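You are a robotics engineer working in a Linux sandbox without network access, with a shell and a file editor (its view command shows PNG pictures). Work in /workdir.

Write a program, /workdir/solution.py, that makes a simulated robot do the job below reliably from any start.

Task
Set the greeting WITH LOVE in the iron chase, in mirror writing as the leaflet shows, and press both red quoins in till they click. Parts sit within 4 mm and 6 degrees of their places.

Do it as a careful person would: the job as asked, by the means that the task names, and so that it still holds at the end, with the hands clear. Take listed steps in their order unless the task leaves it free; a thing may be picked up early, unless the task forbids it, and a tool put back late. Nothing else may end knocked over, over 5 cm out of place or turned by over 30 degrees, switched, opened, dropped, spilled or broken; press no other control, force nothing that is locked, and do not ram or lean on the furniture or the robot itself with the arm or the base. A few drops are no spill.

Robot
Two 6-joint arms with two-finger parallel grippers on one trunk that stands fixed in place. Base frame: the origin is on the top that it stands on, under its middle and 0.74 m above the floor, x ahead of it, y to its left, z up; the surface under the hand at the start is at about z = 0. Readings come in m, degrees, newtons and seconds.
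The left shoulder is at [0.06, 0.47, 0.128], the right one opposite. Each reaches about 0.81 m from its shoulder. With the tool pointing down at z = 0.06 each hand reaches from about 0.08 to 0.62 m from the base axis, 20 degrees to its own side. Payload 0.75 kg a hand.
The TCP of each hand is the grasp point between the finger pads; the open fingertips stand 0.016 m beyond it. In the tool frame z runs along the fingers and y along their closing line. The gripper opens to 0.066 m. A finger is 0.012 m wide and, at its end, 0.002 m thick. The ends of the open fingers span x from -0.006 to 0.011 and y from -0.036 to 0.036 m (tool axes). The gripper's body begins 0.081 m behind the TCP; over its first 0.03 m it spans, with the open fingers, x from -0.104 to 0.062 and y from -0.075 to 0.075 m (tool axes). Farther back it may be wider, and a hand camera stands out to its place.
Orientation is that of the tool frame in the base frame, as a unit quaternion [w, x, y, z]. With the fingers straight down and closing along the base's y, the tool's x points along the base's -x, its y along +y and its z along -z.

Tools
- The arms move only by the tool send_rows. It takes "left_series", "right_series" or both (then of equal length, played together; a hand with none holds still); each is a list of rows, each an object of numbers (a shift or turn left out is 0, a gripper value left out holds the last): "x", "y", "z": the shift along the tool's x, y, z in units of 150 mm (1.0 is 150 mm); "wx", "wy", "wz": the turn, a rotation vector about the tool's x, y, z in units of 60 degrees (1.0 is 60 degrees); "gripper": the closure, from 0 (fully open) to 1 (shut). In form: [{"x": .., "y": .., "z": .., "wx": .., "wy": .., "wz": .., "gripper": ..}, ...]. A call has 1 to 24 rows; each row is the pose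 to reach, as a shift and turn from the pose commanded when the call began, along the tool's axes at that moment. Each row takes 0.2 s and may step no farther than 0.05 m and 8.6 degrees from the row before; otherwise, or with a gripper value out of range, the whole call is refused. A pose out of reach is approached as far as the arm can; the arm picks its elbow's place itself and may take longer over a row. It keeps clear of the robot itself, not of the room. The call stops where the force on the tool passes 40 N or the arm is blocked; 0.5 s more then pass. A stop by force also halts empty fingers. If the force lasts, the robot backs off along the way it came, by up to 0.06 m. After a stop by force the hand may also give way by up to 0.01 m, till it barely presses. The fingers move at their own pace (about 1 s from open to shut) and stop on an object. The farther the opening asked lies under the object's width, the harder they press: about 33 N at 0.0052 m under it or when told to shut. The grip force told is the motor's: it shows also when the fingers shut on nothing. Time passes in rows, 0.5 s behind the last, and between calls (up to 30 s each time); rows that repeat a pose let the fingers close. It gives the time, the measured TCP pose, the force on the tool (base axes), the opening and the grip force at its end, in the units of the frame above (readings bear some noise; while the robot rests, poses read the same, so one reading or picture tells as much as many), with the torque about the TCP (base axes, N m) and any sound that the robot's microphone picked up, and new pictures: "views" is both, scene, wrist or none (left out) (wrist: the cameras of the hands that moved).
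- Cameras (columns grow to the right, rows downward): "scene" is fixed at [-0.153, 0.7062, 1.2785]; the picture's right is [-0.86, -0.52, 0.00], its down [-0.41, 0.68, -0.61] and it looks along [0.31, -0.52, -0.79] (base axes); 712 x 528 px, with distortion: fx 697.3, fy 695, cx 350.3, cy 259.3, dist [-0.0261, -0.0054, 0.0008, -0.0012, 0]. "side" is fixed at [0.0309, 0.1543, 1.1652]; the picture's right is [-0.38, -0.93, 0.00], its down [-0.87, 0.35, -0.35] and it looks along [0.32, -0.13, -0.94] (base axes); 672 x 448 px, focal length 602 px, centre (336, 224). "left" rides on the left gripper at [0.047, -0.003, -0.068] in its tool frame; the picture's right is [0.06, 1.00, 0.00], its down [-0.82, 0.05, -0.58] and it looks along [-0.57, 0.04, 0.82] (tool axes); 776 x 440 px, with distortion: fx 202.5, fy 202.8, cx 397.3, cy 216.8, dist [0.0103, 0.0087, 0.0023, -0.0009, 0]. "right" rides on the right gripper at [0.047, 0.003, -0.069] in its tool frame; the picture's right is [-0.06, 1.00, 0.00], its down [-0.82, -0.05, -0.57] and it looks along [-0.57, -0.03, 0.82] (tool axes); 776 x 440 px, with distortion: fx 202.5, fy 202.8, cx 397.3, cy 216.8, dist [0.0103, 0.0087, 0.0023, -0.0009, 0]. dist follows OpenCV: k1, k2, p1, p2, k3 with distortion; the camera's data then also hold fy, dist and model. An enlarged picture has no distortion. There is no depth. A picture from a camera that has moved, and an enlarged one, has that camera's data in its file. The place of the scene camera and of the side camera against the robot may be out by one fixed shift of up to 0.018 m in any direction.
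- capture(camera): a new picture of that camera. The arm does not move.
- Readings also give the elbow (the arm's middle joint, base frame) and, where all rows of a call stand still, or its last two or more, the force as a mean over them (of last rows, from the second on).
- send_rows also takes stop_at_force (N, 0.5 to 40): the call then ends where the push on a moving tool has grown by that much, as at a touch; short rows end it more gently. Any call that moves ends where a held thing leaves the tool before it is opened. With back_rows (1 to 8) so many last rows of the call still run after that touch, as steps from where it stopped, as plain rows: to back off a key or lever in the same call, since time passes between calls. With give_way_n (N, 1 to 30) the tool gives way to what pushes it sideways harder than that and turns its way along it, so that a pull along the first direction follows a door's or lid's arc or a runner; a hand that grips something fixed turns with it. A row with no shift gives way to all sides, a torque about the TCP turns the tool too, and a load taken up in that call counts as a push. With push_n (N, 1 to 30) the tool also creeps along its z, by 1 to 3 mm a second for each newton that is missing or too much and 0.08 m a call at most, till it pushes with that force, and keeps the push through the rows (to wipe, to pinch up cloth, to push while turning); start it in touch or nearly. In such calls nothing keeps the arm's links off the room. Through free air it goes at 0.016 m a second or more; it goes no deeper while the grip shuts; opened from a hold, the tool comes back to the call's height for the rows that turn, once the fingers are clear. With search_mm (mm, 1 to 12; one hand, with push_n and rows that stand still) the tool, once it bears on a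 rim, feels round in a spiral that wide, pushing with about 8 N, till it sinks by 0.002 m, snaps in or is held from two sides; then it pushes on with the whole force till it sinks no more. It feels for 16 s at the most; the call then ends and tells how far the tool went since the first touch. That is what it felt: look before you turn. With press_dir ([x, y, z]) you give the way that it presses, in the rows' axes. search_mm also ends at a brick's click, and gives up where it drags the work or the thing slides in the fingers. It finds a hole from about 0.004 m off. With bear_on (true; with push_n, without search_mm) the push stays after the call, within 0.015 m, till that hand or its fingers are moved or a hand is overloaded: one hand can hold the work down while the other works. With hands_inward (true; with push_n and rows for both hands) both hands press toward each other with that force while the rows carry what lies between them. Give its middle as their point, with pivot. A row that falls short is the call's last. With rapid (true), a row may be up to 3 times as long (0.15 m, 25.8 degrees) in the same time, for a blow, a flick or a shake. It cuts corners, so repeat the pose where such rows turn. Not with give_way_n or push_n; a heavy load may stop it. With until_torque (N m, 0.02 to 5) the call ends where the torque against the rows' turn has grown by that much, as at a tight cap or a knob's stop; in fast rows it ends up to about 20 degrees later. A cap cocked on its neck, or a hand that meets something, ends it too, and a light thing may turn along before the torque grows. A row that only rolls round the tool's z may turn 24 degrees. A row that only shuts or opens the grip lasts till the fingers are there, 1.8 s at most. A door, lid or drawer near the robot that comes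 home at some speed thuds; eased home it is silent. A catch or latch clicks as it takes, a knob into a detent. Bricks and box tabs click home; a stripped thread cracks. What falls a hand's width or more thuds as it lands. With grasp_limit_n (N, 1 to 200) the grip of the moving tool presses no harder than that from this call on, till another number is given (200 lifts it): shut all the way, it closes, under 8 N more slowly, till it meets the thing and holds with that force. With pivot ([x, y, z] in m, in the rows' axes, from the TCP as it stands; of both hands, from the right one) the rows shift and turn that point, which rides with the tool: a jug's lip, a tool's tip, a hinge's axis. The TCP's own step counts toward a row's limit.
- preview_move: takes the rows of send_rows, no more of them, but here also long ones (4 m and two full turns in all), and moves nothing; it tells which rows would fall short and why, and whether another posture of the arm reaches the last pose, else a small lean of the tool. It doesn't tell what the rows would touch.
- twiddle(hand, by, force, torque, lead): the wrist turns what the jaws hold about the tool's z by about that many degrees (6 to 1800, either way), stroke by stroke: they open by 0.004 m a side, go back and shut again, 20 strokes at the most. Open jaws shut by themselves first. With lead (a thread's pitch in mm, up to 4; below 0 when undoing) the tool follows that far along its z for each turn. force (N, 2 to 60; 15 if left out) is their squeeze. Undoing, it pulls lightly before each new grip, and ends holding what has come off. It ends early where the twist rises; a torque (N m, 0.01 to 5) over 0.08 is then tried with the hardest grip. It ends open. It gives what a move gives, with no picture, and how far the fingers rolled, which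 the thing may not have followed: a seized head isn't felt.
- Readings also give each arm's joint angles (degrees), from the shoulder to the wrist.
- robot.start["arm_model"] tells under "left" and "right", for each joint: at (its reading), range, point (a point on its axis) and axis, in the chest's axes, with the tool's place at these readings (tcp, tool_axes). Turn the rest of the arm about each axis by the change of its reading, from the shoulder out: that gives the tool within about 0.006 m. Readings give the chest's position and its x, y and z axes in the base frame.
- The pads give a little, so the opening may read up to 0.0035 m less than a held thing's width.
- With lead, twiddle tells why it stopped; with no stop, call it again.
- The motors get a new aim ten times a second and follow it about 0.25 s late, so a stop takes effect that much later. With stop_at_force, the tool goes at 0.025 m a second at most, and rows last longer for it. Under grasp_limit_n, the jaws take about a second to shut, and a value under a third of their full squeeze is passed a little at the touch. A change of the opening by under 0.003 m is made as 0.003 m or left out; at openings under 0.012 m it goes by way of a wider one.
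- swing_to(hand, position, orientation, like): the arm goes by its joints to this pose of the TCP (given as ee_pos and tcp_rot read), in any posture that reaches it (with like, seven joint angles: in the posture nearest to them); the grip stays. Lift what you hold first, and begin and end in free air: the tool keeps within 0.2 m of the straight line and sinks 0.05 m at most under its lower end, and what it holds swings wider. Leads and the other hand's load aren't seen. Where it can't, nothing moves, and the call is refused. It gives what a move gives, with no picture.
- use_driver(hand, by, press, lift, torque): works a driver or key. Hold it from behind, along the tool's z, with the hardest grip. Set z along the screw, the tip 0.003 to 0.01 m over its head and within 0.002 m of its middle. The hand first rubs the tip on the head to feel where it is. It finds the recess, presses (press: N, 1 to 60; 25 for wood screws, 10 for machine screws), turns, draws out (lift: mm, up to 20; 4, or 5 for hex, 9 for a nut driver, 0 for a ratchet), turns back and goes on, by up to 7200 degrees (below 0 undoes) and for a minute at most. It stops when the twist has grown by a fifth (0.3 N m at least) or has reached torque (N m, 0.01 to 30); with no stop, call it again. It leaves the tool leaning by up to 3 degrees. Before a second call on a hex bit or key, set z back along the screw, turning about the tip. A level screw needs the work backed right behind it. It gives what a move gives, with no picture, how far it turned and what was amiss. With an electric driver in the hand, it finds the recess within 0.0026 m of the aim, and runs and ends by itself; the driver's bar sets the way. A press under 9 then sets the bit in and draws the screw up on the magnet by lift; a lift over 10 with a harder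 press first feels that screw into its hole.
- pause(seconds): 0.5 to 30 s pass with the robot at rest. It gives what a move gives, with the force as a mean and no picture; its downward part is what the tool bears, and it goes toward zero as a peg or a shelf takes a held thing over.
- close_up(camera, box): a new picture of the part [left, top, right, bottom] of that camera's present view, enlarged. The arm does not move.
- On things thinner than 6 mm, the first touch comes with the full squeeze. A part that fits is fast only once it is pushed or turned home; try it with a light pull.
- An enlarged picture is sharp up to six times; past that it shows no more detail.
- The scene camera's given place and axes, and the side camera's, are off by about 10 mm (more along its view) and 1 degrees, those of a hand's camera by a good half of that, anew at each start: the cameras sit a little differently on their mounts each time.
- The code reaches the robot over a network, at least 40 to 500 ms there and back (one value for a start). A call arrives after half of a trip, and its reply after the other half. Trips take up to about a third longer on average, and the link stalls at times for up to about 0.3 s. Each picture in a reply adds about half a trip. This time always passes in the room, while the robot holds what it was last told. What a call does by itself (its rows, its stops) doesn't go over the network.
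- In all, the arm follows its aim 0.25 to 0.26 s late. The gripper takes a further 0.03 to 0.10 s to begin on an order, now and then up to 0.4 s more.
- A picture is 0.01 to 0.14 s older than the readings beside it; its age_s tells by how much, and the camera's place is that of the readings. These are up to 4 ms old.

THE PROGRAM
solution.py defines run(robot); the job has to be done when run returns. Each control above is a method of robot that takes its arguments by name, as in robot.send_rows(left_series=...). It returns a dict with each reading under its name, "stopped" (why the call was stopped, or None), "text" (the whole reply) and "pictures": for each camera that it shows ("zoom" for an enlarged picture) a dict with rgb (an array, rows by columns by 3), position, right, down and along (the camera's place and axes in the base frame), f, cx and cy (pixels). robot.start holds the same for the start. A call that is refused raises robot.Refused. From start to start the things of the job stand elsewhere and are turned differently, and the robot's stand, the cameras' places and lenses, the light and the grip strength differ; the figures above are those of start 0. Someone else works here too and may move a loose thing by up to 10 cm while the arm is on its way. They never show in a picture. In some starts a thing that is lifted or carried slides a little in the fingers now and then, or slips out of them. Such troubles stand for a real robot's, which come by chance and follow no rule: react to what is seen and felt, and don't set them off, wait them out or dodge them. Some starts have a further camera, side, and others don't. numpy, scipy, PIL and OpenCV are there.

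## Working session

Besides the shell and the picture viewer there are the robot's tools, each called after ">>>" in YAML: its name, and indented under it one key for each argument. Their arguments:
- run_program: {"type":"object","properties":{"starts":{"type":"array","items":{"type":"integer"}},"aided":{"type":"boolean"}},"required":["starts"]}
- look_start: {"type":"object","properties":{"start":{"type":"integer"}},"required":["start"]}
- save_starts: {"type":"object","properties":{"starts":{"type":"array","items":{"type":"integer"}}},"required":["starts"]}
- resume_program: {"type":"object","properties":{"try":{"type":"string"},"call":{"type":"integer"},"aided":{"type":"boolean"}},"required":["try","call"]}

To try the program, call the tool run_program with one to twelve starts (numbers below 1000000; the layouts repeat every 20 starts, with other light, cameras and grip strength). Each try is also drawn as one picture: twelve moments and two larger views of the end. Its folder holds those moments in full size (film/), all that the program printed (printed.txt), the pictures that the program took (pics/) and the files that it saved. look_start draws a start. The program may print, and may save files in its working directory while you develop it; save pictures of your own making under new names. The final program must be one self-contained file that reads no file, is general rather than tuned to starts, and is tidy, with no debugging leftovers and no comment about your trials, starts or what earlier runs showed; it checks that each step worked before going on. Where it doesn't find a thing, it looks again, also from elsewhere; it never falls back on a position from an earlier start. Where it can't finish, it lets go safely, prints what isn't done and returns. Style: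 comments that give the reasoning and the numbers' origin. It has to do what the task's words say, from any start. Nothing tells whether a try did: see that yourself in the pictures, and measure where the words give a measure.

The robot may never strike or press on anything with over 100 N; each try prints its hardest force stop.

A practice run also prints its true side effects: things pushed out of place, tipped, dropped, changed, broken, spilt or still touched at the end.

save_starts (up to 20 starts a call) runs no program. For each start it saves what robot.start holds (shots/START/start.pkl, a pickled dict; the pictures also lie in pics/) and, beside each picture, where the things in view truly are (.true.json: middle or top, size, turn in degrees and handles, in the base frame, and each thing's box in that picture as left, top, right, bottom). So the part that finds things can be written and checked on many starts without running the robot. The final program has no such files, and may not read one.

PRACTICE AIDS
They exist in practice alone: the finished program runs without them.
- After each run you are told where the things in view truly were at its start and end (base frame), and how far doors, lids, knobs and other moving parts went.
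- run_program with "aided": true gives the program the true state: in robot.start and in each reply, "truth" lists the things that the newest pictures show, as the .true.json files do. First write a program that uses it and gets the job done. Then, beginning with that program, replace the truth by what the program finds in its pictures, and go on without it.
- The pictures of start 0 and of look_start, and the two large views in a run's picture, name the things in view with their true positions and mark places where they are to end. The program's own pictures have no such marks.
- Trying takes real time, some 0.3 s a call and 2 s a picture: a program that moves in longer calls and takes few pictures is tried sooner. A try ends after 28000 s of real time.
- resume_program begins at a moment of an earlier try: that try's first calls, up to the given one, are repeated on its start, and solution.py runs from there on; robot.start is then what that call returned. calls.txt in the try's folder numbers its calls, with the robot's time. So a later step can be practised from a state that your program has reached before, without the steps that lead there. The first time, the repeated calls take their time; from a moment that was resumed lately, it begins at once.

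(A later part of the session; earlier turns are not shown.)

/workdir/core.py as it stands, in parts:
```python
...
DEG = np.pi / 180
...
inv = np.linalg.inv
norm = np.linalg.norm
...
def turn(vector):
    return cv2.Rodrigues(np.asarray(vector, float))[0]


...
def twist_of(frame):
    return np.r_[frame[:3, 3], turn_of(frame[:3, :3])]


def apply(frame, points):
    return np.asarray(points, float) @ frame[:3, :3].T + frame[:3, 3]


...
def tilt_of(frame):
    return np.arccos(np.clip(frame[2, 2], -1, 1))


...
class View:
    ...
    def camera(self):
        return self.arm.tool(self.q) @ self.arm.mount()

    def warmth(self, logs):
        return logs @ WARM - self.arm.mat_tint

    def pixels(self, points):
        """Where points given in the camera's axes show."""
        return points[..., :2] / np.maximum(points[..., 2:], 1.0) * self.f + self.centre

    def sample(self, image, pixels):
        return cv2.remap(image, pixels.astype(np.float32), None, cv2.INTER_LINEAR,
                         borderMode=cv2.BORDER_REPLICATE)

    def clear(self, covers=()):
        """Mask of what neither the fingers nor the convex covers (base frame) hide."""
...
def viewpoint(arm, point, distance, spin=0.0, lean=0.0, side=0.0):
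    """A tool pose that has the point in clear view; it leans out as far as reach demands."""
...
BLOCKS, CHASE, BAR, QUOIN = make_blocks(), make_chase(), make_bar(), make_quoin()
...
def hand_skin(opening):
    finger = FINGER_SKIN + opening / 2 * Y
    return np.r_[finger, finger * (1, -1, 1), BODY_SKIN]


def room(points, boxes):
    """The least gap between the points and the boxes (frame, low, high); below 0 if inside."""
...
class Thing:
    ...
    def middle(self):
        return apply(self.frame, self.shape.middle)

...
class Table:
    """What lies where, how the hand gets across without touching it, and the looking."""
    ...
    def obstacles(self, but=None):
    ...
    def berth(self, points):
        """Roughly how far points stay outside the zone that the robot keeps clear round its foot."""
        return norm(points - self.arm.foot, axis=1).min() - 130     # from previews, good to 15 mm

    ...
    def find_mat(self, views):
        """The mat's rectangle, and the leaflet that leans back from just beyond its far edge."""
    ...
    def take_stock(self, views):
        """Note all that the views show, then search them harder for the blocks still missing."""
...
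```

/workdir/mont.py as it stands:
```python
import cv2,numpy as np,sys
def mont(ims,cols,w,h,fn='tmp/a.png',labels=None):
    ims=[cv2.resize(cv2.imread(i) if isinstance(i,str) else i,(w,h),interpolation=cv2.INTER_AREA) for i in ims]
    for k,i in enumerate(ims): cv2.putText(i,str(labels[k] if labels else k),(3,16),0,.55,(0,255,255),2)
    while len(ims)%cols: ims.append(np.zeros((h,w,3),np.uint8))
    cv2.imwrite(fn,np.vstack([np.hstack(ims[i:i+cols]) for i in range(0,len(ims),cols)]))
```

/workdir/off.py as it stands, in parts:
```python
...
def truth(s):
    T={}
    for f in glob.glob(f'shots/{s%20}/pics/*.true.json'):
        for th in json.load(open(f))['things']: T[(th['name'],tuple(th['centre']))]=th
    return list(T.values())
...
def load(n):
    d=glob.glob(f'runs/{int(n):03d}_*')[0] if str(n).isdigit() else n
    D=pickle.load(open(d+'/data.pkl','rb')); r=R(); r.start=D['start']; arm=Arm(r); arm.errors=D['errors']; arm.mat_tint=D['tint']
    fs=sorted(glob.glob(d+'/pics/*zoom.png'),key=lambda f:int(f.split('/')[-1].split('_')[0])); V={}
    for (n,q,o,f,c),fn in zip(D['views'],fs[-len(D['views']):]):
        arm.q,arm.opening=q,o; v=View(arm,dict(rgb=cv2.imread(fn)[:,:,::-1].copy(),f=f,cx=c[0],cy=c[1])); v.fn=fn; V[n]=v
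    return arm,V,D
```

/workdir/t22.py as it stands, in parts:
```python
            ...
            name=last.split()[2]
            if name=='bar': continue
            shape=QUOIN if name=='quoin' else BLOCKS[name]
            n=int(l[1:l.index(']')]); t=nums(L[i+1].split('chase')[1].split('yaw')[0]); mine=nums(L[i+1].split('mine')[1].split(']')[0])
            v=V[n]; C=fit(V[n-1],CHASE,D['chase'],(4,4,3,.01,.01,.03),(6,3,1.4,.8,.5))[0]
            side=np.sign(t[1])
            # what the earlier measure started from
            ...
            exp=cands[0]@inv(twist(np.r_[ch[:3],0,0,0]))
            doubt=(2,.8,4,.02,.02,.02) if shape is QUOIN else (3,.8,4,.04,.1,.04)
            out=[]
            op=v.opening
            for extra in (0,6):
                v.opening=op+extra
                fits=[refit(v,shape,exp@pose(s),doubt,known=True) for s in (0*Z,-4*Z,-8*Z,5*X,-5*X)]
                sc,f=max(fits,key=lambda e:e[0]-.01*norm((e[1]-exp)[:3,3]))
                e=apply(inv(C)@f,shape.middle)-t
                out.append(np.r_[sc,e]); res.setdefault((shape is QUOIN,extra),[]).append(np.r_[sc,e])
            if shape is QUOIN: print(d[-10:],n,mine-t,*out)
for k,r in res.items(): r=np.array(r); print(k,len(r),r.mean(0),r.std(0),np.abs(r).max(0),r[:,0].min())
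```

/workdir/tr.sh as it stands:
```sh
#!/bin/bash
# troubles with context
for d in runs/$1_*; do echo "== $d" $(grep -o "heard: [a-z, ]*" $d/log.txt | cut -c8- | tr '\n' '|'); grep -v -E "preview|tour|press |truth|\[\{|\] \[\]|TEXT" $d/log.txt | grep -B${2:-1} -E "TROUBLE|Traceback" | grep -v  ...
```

View /workdir/tmp/a.png

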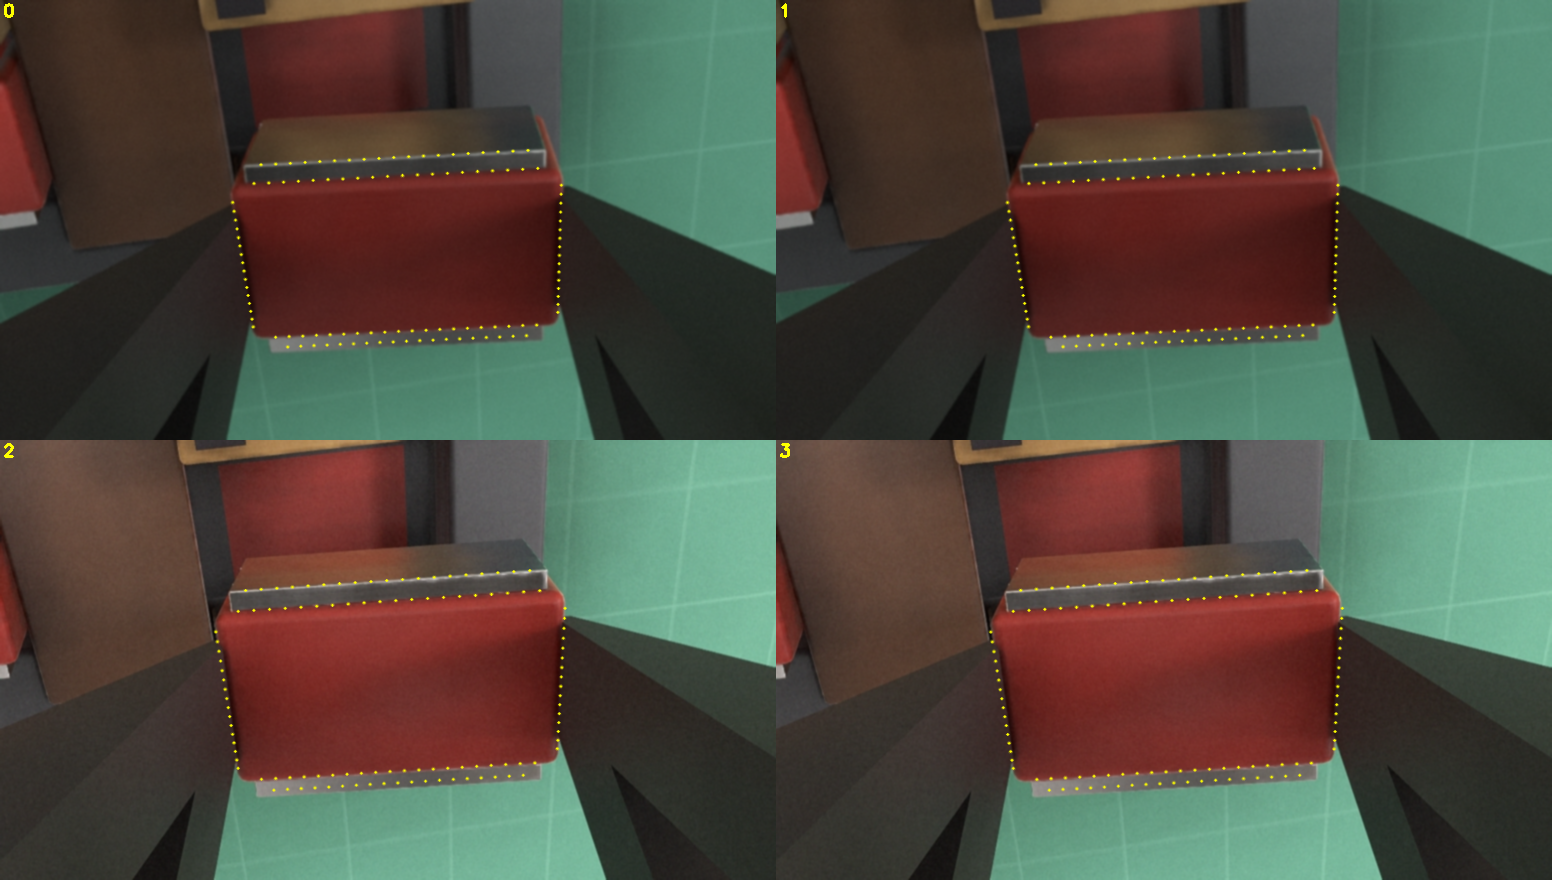

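```bash
cd /workdir && python - <<'E'
s=open('t22.py').read()
s=s.replace("            if name=='bar': continue\n","").replace("shape=QUOIN if name=='quoin' else BLOCKS[name]","shape={'quoin':QUOIN,'bar':BAR}.get(name) or BLOCKS[name]")
s=s.replace("side=np.sign(t[1])","side=np.sign(t[1]) if shape is not BAR else 1.4")
s=s.replace("doubt=(2,.8,4,.02,.02,.02) if shape is QUOIN else (3,.8,4,.04,.1,.04)","doubt={BAR:(1,.8,3,.03,.01,.02),QUOIN:(3,.8,5,.02,.02,.02)}.get(shape,(3,.8,4,.04,.1,.04))")
s=s.replace("for extra in (0,6)","for extra in (0,14)").replace("known=True) for s in (0*Z,-4*Z,-8*Z,5*X,-5*X)]","known=True,wide=(5,)*(extra>0 and shape is QUOIN)) for s in [0*Z,-4*Z,-8*Z]+[5*X,-5*X]*(shape is not BAR)]")
s=s.replace("(shape is QUOIN,extra)","(name if len(name) in(3,5) and name!='heart' else 'block',extra)").replace("if shape is QUOIN: print","if np.abs(out[1][1:]).max()>1.7: print").replace("n,mine-t","name,n,mine-t")
open('t22.py','w').write(s)
E
python t22.py
```

```text
023_start4 bar 91 [-0.85  0.49 -0.59] [ 0.89 -0.82  0.91 -1.96] [ 0.87 -0.82  0.91 -1.81]
023_start4 heart 439 [ 0.01  0.73 -0.49] [ 0.97 -0.17  0.69 -1.53] [ 0.96 -0.14  0.63 -1.74]
023_start7 T 216 [1.91 1.32 0.35] [ 0.91  2.17  1.64 -0.75] [ 0.89  2.14  1.59 -0.68]
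023_start7 hexagon 286 [-0.12  0.59  0.52] [ 0.86 -1.93 -0.08 -0.75] [ 0.81 -2.04 -0.03 -1.13]
24_start21 W 163 [1.06 0.54 1.24] [0.87 4.97 0.46 0.33] [0.88 5.   0.47 0.23]
24_start23 W 126 [ 1.16 -0.17  0.13] [ 0.9   4.16 -0.42 -0.15] [ 0.9   4.17 -0.41 -0.23]
24_start26 W 129 [0.6  0.2  1.59] [0.9  2.11 0.08 1.21] [0.89 2.15 0.1  1.1 ]
24_start28 bar 91 [ 0.37  0.06 -0.37] [ 0.94  0.38  0.45 -1.48] [ 0.92  0.38  0.55 -1.77]
24_start28 W 131 [0.16 0.67 2.04] [0.89 3.16 0.49 0.64] [0.89 3.2  0.5  0.52]
24_start28 quoin 672 [1.51 0.49 1.05] [ 0.76  2.26  0.25 -0.16] [ 0.8   1.77  0.4  -0.84]
24_start30 T 698 [0.93 0.41 0.42] [0.93 1.81 0.33 0.37] [0.89 1.89 0.36 0.2 ]
25_start31 W 126 [-0.63  0.5   1.09] [ 0.91 -3.78  0.44  0.66] [ 0.9  -3.72  0.49  0.5 ]
25_start32 W 131 [ 0.09 -0.01 -0.17] [ 0.88  3.22 -0.16  0.91] [ 0.89  3.24 -0.16  0.83]
25_start32 hexagon 271 [-2.04  0.19 -0.28] [ 0.88 -1.78 -0.16 -0.42] [ 0.89 -1.84 -0.14 -0.71]
25_start34 T 346 [ 0.13  0.07 -0.5 ] [ 0.86 -8.26  0.77 -0.32] [ 0.83 -8.21  0.76 -0.35]
25_start38 bar 92 [-0.06  0.57 -0.21] [ 0.89 -0.03  0.76 -1.24] [ 0.81 -0.03  0.91 -1.76]
25_start38 W 129 [ 0.76  0.74 -0.21] [ 0.88  1.74  0.59 -0.04] [ 0.88  1.77  0.59 -0.13]
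25_start38 T 204 [ 0.95 -0.01  3.9 ] [0.94 1.76 0.47 0.63] [0.91 1.81 0.48 0.49]
25_start39 W 134 [-1.24  0.4   0.48] [ 0.87  3.36 -0.16  0.3 ] [ 0.87  3.4  -0.12  0.22]
('bar', 0) 14 [ 0.93  0.11  0.71 -0.75] [0.03 0.61 0.25 0.74] [0.99 1.11 0.99 1.96] 0.8823529411764706
('bar', 14) 14 [ 0.92  0.11  0.73 -0.79] [0.04 0.61 0.23 0.81] [0.98 1.11 0.99 1.81] 0.8095238095238095
('block', 0) 142 [ 0.9  -0.01  0.32  0.02] [0.03 1.29 0.4  0.55] [0.97 8.26 1.64 1.53] 0.7299340345688548
('block', 14) 142 [ 0.89 -0.02  0.33 -0.03] [0.04 1.3  0.39 0.53] [0.96 8.21 1.59 1.74] 0.7156451128818663
('quoin', 0) 35 [0.83 1.22 0.26 2.15] [0.07 1.71 0.78 3.13] [0.95 4.7  2.01 8.76] 0.6923076923076923
('quoin', 14) 35 [ 0.82  0.07  0.11 -0.65] [0.05 0.98 0.42 0.5 ] [0.94 1.77 0.97 1.52] 0.7272727272727273
```

```bash
cd /workdir && grep -v -E "preview|tour|press " runs/025_start35/log.txt | grep -B4 -A6 "did not get" | cut -c1-200; for d in runs/02[345]_*; do grep " down " $d/log.txt; done | python -c "
import sys,re,numpy as np
np.set_printoptions(suppress=True,precision=2,linewidth=170)
A=np.array([[float(x) for x in re.findall(r'-?\d+\.?\d*',l)] for l in sys.stdin]); print(len(A),A[:,1:].mean(0),A[:,1:].std(0)); print(A[np.argsort(-np.linalg.norm(A[:,1:4],axis=1))[:14]])"
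```

```text
[366] inspect O [484.17  11.6   18.26] True 0.98 0
[399] take O [-1.  0.  0.] 15 [ 0.    0.   15.04] 50.0 0.95 [-1.01  0.55 -0.01  0.16  0.08  0.19]
[400]    truth in chase [-223.  135.   12.] yaw 250.0 tilt 0 mine [-222.48  136.08    9.52] 70 0 chase [0.35, -0.217, 0.017] -90.0
[408] down [1.44 0.27 4.56] [15.0, 16.1, 0.5]
[408] TROUBLE the fingers did not get round it
[418] inspect O [483.56  11.82  20.35] True 0.98 0
[452] take O [1. 0. 0.] 15 [ 0.    0.   15.04] 50.0 0.96 [ 0.22 -0.26  0.54  0.71 -0.15  0.19]
[453]    truth in chase [-223.  135.   12.] yaw 250.0 tilt 0 mine [-223.34  135.22   10.26] 70 1 chase [0.35, -0.217, 0.017] -90.0
[461] down [-2.45  0.17  0.94] [-4.6, -5.2, -2.0]
[462] gripped 35.0 36.0 [-0.11  2.2   1.55  0.32 -0.27 -0.1 ]
[478] inspect O [371.94 -54.32  21.77] True 0.99 1
--
[549] inspect E [431.18  19.85  20.86] True 0.97 0
[553] take E [0. 1. 0.] 15 [ 0.    0.   15.04] 48.0 0.94 [ 0.34  0.14  0.44 -0.16 -0.74  0.23]
[554]    truth in chase [-232.   83.   12.] yaw 86.0 tilt 0 mine [-232.69   83.34   12.52] 86 1 chase [0.35, -0.217, 0.017] -90.0
[562] down [ 2.02 -1.52  3.61] [0.8, 2.4, -0.4]
[562] TROUBLE the fingers did not get round it
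[572] inspect E [431.84  19.95  21.2 ] True 0.97 0
[577] take E [-0. -1.  0.] 15 [ 0.    0.   15.04] 48.0 0.96 [ 0.02 -0.86  0.12 -0.5  -0.55  0.08]
[578]    truth in chase [-232.   83.   12.] yaw 86.0 tilt 0 mine [-231.81   82.42   11.5 ] 86 1 chase [0.35, -0.217, 0.017] -90.0
[583] down [0.52 1.06 0.42] [-9.4, -15.3, -0.9]
[584] gripped 32.8 34.0 [-0.59  1.11  0.27  0.2  -0.07  0.13]
[590] chase [-0.26 -0.39  0.8  -0.05 -0.19  0.16]
231 [ 0.    0.04 -0.09 -0.5  -0.57 -0.82] [0.7  0.63 0.9  3.35 4.25 1.05]
[[1353.      2.54    0.15    4.2     9.2    19.4     1.3 ]
 [ 408.      1.44    0.27    4.56   15.     16.1     0.5 ]
 [ 562.      2.02   -1.52    3.61    0.8     2.4    -0.4 ]
 [ 374.     -2.45   -1.83   -1.88    4.7     1.4     0.2 ]
 [ 615.     -2.      1.32   -1.97    0.2     0.4     0.2 ]
 [ 337.      0.17    0.97    2.72    7.3    15.7    -0.3 ]
 [ 631.      0.58   -0.02    2.69   10.9    11.4     1.1 ]
 [ 120.     -2.04   -1.45   -1.01   -0.7    -0.9     1.1 ]
 [ 461.     -2.45    0.17    0.94   -4.6    -5.2    -2.  ]
 [1260.     -1.62    0.94   -1.84    1.2     2.5     0.7 ]
 [ 157.     -0.74    1.15   -2.13    0.9    -1.1     1.1 ]
 [ 674.      2.01   -1.05   -0.73    0.3    -2.7     1.6 ]
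 [ 277.      0.64    1.5    -1.73    0.7     0.9     1.1 ]
 [ 665.      1.5    -0.21    1.79   -2.5    -5.1    -0.7 ]]
```

```bash
cd /workdir && ./tr.sh 025 2 | head -90
```

```text
== runs/025_start31 snap|snap|pop|snap|
[174] inspect T [354.    53.    20.81] True 0.97 1
[179] take T [0. 1. 0.] 15 [ 0.    0.   15.04] 48.0 0.97 [ 0.08 -0.91 -0.73 -3.    0.65 -0.01]
[179] TROUBLE that grip is out of reach
[514] down [-0.29 -0.7   0.75] [-5.2, 0.6, -1.0]
[515] gripped 32.4 33.0 [ 0.27 -0.7   0.75  0.02  0.07 -0.02]
[517] TROUBLE the arm stopped: stopped in row 6 (right hand): the held thing left the tool; the commanded pose is now the measured one
[575] down [-0.33 -0.46 -1.24] [-1.4, -0.1, 0.8]
[576] gripped 32.4 33.0 [ 0.32 -0.46 -1.24  0.04  0.03 -0.09]
[581] TROUBLE the arm stopped: stopped in row 5 (right hand): the held thing left the tool; the commanded pose is now the measured one
[817] inspect quoin [ 495.82 -447.17   20.  ] True 0.59 90
[852] take quoin [0. 1. 0.] 45 [0.  0.  9.5] 47.0 0.92 [  0.     0.14  18.27 180.    -0.    -0.  ]
[852] TROUBLE it is no longer as it was seen
== runs/025_start32 snap|snap|
[428] inspect E [430.2   60.54  19.11] True 0.95 1
[462] take E [-1.  0.  0.] 15 [ 0.    0.   15.04] 41.0 0.94 [-0.47  0.93  1.16  1.18  1.06 -0.07]
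[467] TROUBLE a pose is out of reach
[735] held 0.88 [-2.42 -0.07 -1.2  -0.13  0.44 -0.36]
[739] in [ 0.27  1.76  6.31  0.04  0.46 -0.25] [-2.3, 0.8, 11.1]
[740] TROUBLE it does not go in
[939] down [ 0.01  0.12 -0.23] [-7.4, -13.9, -2.4]
[940] gripped 0.0 24.0 [ 0.18 -0.13 -0.15 -0.11 -0.04  0.12]
[941] TROUBLE the grip has the wrong width
[965] down [ 0.54 -0.17 -0.77] [-1.2, -1.3, -0.5]
[966] gripped 0.0 24.0 [-0.11 -0.2  -1.01 -0.14  0.16 -0.02]
[967] TROUBLE the grip has the wrong width
[1027] down [0.27 0.07 0.41] [-4.4, -7.3, -1.2]
[1028] gripped 0.0 24.0 [ 0.03 -0.05  0.49  0.11 -0.01  0.02]
[1029] TROUBLE the grip has the wrong width
[1051] down [-0.31  0.19  0.36] [-7.0, -15.2, -2.7]
[1052] gripped 0.0 24.0 [ 0.09  0.2   0.46  0.07  0.04 -0.3 ]
[1053] TROUBLE the grip has the wrong width
[1076] down [-0.54  1.16 -0.78] [7.0, 11.1, 1.9]
[1077] gripped 0.0 24.0 [-0.09 -1.19 -0.94 -0.24  0.11 -0.05]
[1078] TROUBLE the grip has the wrong width
[1164] down [-0.45  0.65 -0.94] [-0.1, -0.8, 0.1]
[1165] gripped 0.0 24.0 [ 0.33 -0.65 -0.98  0.01  0.13  0.06]
[1166] TROUBLE the grip has the wrong width
[1175] bar fit 0.8 0.73
[1208] take bar [-0. -1.  0.] 30 [0.  0.  6.5] 38.0 0.3 [ 0.    2.31 -0.3  -0.04 -0.   -1.22]
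[1208] TROUBLE it is no longer as it was seen
[1260] down [-1.62  0.94 -1.84] [1.2, 2.5, 0.7]
[1261] gripped 0.0 24.0 [-0.51 -0.98 -2.39 -0.28  0.18 -0.02]
[1262] TROUBLE the grip has the wrong width
[1344] take bar [0. 1. 0.] 30 [-25.    0.    6.5] 38.0 0.45 [ 0.04 -0.15 -0.18  0.08 -0.01 -0.01]
[1353] down [2.54 0.15 4.2 ] [9.2, 19.4, 1.3]
[1353] TROUBLE the fingers did not get round it
[1406] down [ 0.17 -0.2  -1.09] [1.6, 3.4, 1.2]
[1407] gripped 0.0 24.0 [ 0.4  -0.12 -1.02 -0.08 -0.    0.19]
[1408] TROUBLE the grip has the wrong width
[1418] inspect bar [443.48  44.49  68.36] False 0.79 0
[1418] bar fit 0.81 0.78
[1448] TROUBLE no way to take hold of it
[1448] Traceback (most recent call last):
== runs/025_start34 snap|snap|
[69] TROUBLE the views of the chase do not agree
[138] TROUBLE the views of the chase do not agree
[465] inspect L [ 194.41 -336.15   12.37] True 0.98 23
[477] take L [-0. -1.  0.] 30 [ 0.  0. 16.] 43.0 0.91 [-0.84 -0.01  0.47  0.07 -0.12  0.16]
[483] TROUBLE the arm stopped: out of reach
== runs/025_start35 snap|snap|
[399] take O [-1.  0.  0.] 15 [ 0.    0.   15.04] 50.0 0.95 [-1.01  0.55 -0.01  0.16  0.08  0.19]
[408] down [1.44 0.27 4.56] [15.0, 16.1, 0.5]
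[408] TROUBLE the fingers did not get round it
[553] take E [0. 1. 0.] 15 [ 0.    0.   15.04] 48.0 0.94 [ 0.34  0.14  0.44 -0.16 -0.74  0.23]
[562] down [ 2.02 -1.52  3.61] [0.8, 2.4, -0.4]
[562] TROUBLE the fingers did not get round it
[629] down [-0.09 -0.86 -0.14] [6.1, 2.8, -1.9]
[630] gripped 32.2 33.0 [-0.07  0.9  -0.13  0.14 -0.06 -0.23]
[632] TROUBLE the arm stopped: stopped in row 7 (right hand): the held thing left the tool; the commanded pose is now the measured one
== runs/025_start38 snap|snap|
[254] chase [-0.23  0.01  0.16 -0.16 -0.14  0.11]
[255] held 0.0 [-0.18 -0.39  0.04  2.74  0.26  1.84]
[255] TROUBLE it is not seen in the fingers
[261] TROUBLE the arm stopped: stopped in row 10 (right hand): the held thing left the tool; the commanded pose is now the measured one
== runs/025_start39 snap|snap|
[186] inspect T [480.31  11.93  18.6 ] True 0.99 0
[191] take T [0. 1. 0.] 30 [ 0.  0. 16.] 48.0 -1.01 [ 1.73 -5.17  7.39  0.18  4.26 -2.12]
[191] TROUBLE it is no longer as it was seen
[331] slid [ 0.44  0.44  1.09 -0.09  0.17 -0.08] [2.6, 5.6, -2.7]
[336] seated heart 0.99 [-0.59  0.07  0.5   0.75 -0.33  0.14]
[336] TROUBLE no place to look from
[341] TROUBLE no place to look from
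```

```bash
cd /workdir && ls runs/025_start35; sed -n 398,410p runs/025_start35/calls.txt | cut -c1-330; grep -v -E "tour|press " runs/025_start39/log.txt | grep -B8 -A6 "no place" | cut -c1-220
```

```text
calls.txt
data.pkl
film
film.png
log.txt
pics
printed.txt
solution.py
398 528.7 s send_rows
399 528.8 s close_up
400 529.3 s preview_move
401 531.5 s send_rows
402 533.0 s send_rows
403 534.5 s send_rows
404 536.0 s send_rows
405 538.1 s send_rows
406 539.7 s send_rows
407 541.2 s send_rows
408 542.7 s send_rows
409 542.9 s preview_move
410 545.1 s send_rows
[318] gripped 32.9 34.0 [ 0.38  0.69  0.27  0.28 -0.32  0.09]
[325] chase [ 0.16 -0.45 -0.34  0.17  0.03 -0.01]
[326] held 0.93 [-0.78 -0.11 -0.29  0.48  1.67  0.16]
[326]    truth in chase [ 68. -31.  57.] yaw 0.0 tilt 10 mine [ 69.16 -30.42  57.09] 0 10 chase [0.35, -0.217, 0.017] -90.0
[330] in [-4.25  1.24  0.39  0.14  0.21 -0.34] [-0.4, 1.5, 5.2]
[331] slid [ 0.44  0.44  1.09 -0.09  0.17 -0.08] [2.6, 5.6, -2.7]
[336] seated heart 0.99 [-0.59  0.07  0.5   0.75 -0.33  0.14]
[336]    truth in chase [ 72. -30.  19.] yaw 0.0 tilt 0 mine [ 71.98 -29.35  19.  ] 0 1 chase [0.35, -0.217, 0.017] -90.0
[336] TROUBLE no place to look from
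[341] TROUBLE no place to look from
[377] seated bar 0.88 [ 0.64  0.75  0.86 -0.14  0.12  0.27]
[377] seated W 0.99 [-0.77  0.6   0.74 -1.78 -0.55 -0.06]
[377] seated I 0.99 [-0.83  0.46  0.83 -1.08 -0.62  0.17]
[377] seated T 0.99 [-0.84  0.61  0.58 -1.4  -0.85  0.04]
[377] seated H 0.98 [-0.85  0.39  0.5  -1.71  1.13  0.38]
[377] seated hexagon 0.94 [-0.45  0.11  2.26 -2.52  3.06  0.29]
```

```bash
cd /workdir && cat > t24.py <<'E'
from off import *
arm,V,D=load('runs/025_start39')
T=Table(arm); T.chase=D['chase']; T.mat=D['mat']; T.find_mat([V[k] for k in sorted(V)[:7]])
print(arm.foot, T.mat[1:], twist_of(T.mat[0])/U)
boxes=T.obstacles()
for r in (100,115,130,150,180,600,640,680):
  for b in (0,45,75):
    p=arm.foot+turn(b*DEG*Z)@(r,0,20); o=[]
    for dist in (185,230):
      for lean in (0,-20,20,-40):
        c=0
        for spin in (0,60,-60,120,-120,165):
            t=viewpoint(arm,p,dist,spin*DEG,lean*DEG)
            c+= t is not None and room(apply(t,hand_skin(66)),boxes)>25 and T.berth(apply(t,hand_skin(66)))>0
        o.append(int(c))
    print(r,b,o)
E
python t24.py; grep -E "inspect L|take L" runs/025_start39/log.txt
```

```text
[  60.1 -470.     0. ] (array([ 207.95, -496.74,    0.  ]), array([563.58,  62.1 ,   9.  ])) [ 0.    0.    0.    0.    0.   -0.53]
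100 0 [1, 4, 0, 6, 1, 6, 0, 6]
100 45 [1, 4, 0, 6, 1, 4, 0, 6]
100 75 [1, 4, 0, 6, 1, 6, 0, 6]
115 0 [1, 6, 0, 6, 3, 6, 0, 6]
115 45 [1, 4, 0, 6, 3, 6, 0, 6]
115 75 [1, 6, 0, 6, 2, 6, 0, 5]
130 0 [3, 6, 0, 6, 4, 6, 0, 6]
130 45 [3, 6, 0, 6, 3, 6, 1, 6]
130 75 [2, 6, 0, 6, 4, 6, 0, 5]
150 0 [4, 6, 0, 6, 6, 6, 1, 6]
150 45 [3, 6, 0, 6, 4, 6, 1, 6]
150 75 [4, 6, 0, 5, 6, 6, 1, 5]
180 0 [6, 6, 1, 6, 6, 6, 1, 6]
180 45 [4, 6, 0, 6, 6, 6, 1, 6]
180 75 [6, 6, 0, 4, 6, 6, 1, 5]
600 0 [0, 0, 0, 0, 0, 0, 1, 0]
600 45 [6, 6, 6, 1, 6, 6, 6, 0]
600 75 [5, 5, 5, 1, 5, 5, 5, 0]
640 0 [0, 0, 0, 0, 0, 0, 0, 0]
640 45 [6, 6, 6, 0, 6, 6, 6, 0]
640 75 [5, 5, 5, 0, 5, 5, 5, 0]
680 0 [0, 0, 0, 0, 0, 0, 0, 0]
680 45 [6, 3, 6, 0, 6, 3, 6, 0]
680 75 [5, 2, 5, 0, 5, 2, 5, 0]
[395] inspect L [ 109.96 -349.57   13.83] True 0.98 1
[509] take L [1. 0. 0.] 15 [ 0.    0.   15.04] 38.0 0.98 [ 0.45 -0.6   0.26 -2.5  -1.62 -0.01]
[533] inspect L [ 248.49 -204.22   21.58] True 0.99 3
[537] take L [0. 1. 0.] 0 [ 0.  0. 14.] 48.0 0.94 [-1.11 -0.03 -0.66  0.02  3.23 -0.04]
```

```bash
cd /workdir && grep explored runs/025_start39/log.txt | cut -c1-400; sed -n 334,350p runs/025_start39/calls.txt; python - <<'E'
from off import *
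for t in truth(39): print(t['name'],t['centre'],t.get('yaw')) if 'letter l' in t['name'] else 0
arm,V,D=load('runs/025_start39')
T=Table(arm); T.chase=D['chase']; W=[V[k] for k in sorted(V)[:7]]; T.find_mat(W); T.take_stock(W)
for t in T.things: print(t.shape.name,t.middle(),round(t.score,2),round(tilt_of(t.frame)/DEG))
E
grep -E "^\[(39[0-9]|4[0-9][0-9]|50[0-9])\]" runs/025_start39/log.txt | cut -c1-120 | awk 'NR<6 || NR%10==0'
```

```text
[71] explored [('hexagon', 0.95), ('O', 0.98), ('H', 0.98), ('heart', 0.98), ('W', 0.98), ('E', 0.98), ('K', 0.98), ('N', 0.96), ('T', 0.98), ('bar', 0.92), ('quoin', 0.95), ('V', 0.97), ('I', 0.99), ('F', 0.97), ('quoin', 0.96), ('L', 0.84)]
334 554.5 s preview_move
335 557.0 s send_rows
336 557.4 s close_up
337 558.0 s preview_move
338 558.5 s preview_move
339 563.5 s send_rows
340 565.2 s send_rows
341 565.6 s close_up
342 566.3 s preview_move
343 566.7 s preview_move
344 569.6 s send_rows
345 570.0 s close_up
346 570.6 s preview_move
347 571.1 s preview_move
348 574.1 s send_rows
349 574.4 s close_up
350 575.0 s preview_move
letter l block [0.108, -0.348, 0.012] 175.0
hexagon [ 237.58 -363.29   22.31] 0.95 1
O [ 138.6  -186.2    11.59] 0.98 1
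H [ 226.05 -220.28   21.3 ] 0.98 0
heart [278.8  -78.95  19.68] 0.98 1
W [ 232.68 -143.57   21.22] 0.98 2
E [359.65 -57.35  20.05] 0.98 0
K [276.27  15.32  20.75] 0.98 1
N [494.53 -62.38  25.97] 0.96 1
T [480.31  11.93  18.6 ] 0.98 0
bar [ 488.  -221.    20.5] 0.92 0
quoin [ 532.5  -418.51   19.09] 0.95 0
V [ 236.74 -448.89   20.27] 0.97 1
I [ 444.65 -319.78   18.61] 0.99 1
F [ 348.13 -378.72   18.51] 0.97 0
quoin [ 340.93 -497.05   17.85] 0.96 0
L [267.43 114.86  28.64] 0.84 69
[395] inspect L [ 109.96 -349.57   13.83] True 0.98 1
[397]    preview (row 11: the arm would meet the robot's body; short by 0.005 m and 0.0 degrees; no clear p
[399]    preview (row 11: the arm would meet the robot's body; short by 0.004 m and 0.0 degrees; no clear p
[400]    preview (row 15: the arm would meet the robot's body; short by 0.005 m and 0.0 degrees; no clear p
[402]    preview (row 15: the arm would meet the robot's body; short by 0.008 m and 0.0 degrees; no clear p
[409]    preview (row 15: the arm would meet the robot's body; short by 0.003 m and 0.0 degrees; no clear p
[425]    preview (row 12: the arm would meet the robot's body; short by 0.008 m and 0.0 degrees; no clear p
[439]    preview (row 11: the arm would meet the robot's body; short by 0.004 m and 0.0 degrees; no clear p
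[467]    preview (row 22: the arm would meet the robot's body; short by 0.025 m and 0.0 degrees; no clear p
```

```bash
cd /workdir && cat > t25.py <<'E'
from off import *
import re
pts=np.c_[np.linspace(-80,80,17),np.zeros(17),np.full(17,18.)]
for d in sorted(glob.glob('runs/02[345]_*')):
    L=open(d+'/log.txt').read().split('\n'); arm,V,D=load(d)
    ns=[int(l[1:l.index(']')]) for l in L if 'seated bar' in l][:3]; es=[int(l[1:l.index(']')]) for l in L if ' tour ' in l][-10:-7]
    o=[]
    for n in ns+es:
        v=V[n]; px=v.pixels(apply(inv(v.camera())@D['chase'],pts[None])); ok=v.sample(v.clear(),px)>0
        w=v.warmth(np.log(v.sample(v.rgb,px)+4.))[ok]; o.append(np.median(w))
    print(d[-10:],np.array(o[:len(ns)]),np.array(o[len(ns):]))
E
python t25.py
```

```text
023_start4 [0.68 0.66 0.66] [0.44 0.43 0.45]
023_start7 [0.64 0.64] [0.44 0.45 0.45]
24_start21 [0.64 0.68 0.65] [0.44 0.44 0.45]
24_start23 [0.68 0.69 0.66] [0.44 0.45 0.44]
24_start25 [0.64 0.64] [0.44 0.44 0.44]
24_start26 [0.67 0.67 0.67] [0.45 0.45 0.44]
24_start28 [0.66 0.66 0.67] [0.44 0.45 0.44]
24_start30 [0.69 0.68 0.67] [0.45 0.44 0.44]
25_start31 [0.67 0.67 0.68] [0.43 0.43 0.44]
25_start32 [0.68 0.67 0.67] [0.44 0.44 0.44]
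25_start34 [0.68 0.69 0.67] [0.45 0.45 0.45]
25_start35 [0.66 0.67 0.66] [0.44 0.44 0.44]
25_start38 [0.69 0.66 0.66] [0.45 0.43 0.45]
25_start39 [0.68 0.66 0.67] [0.43 0.43 0.45]
```

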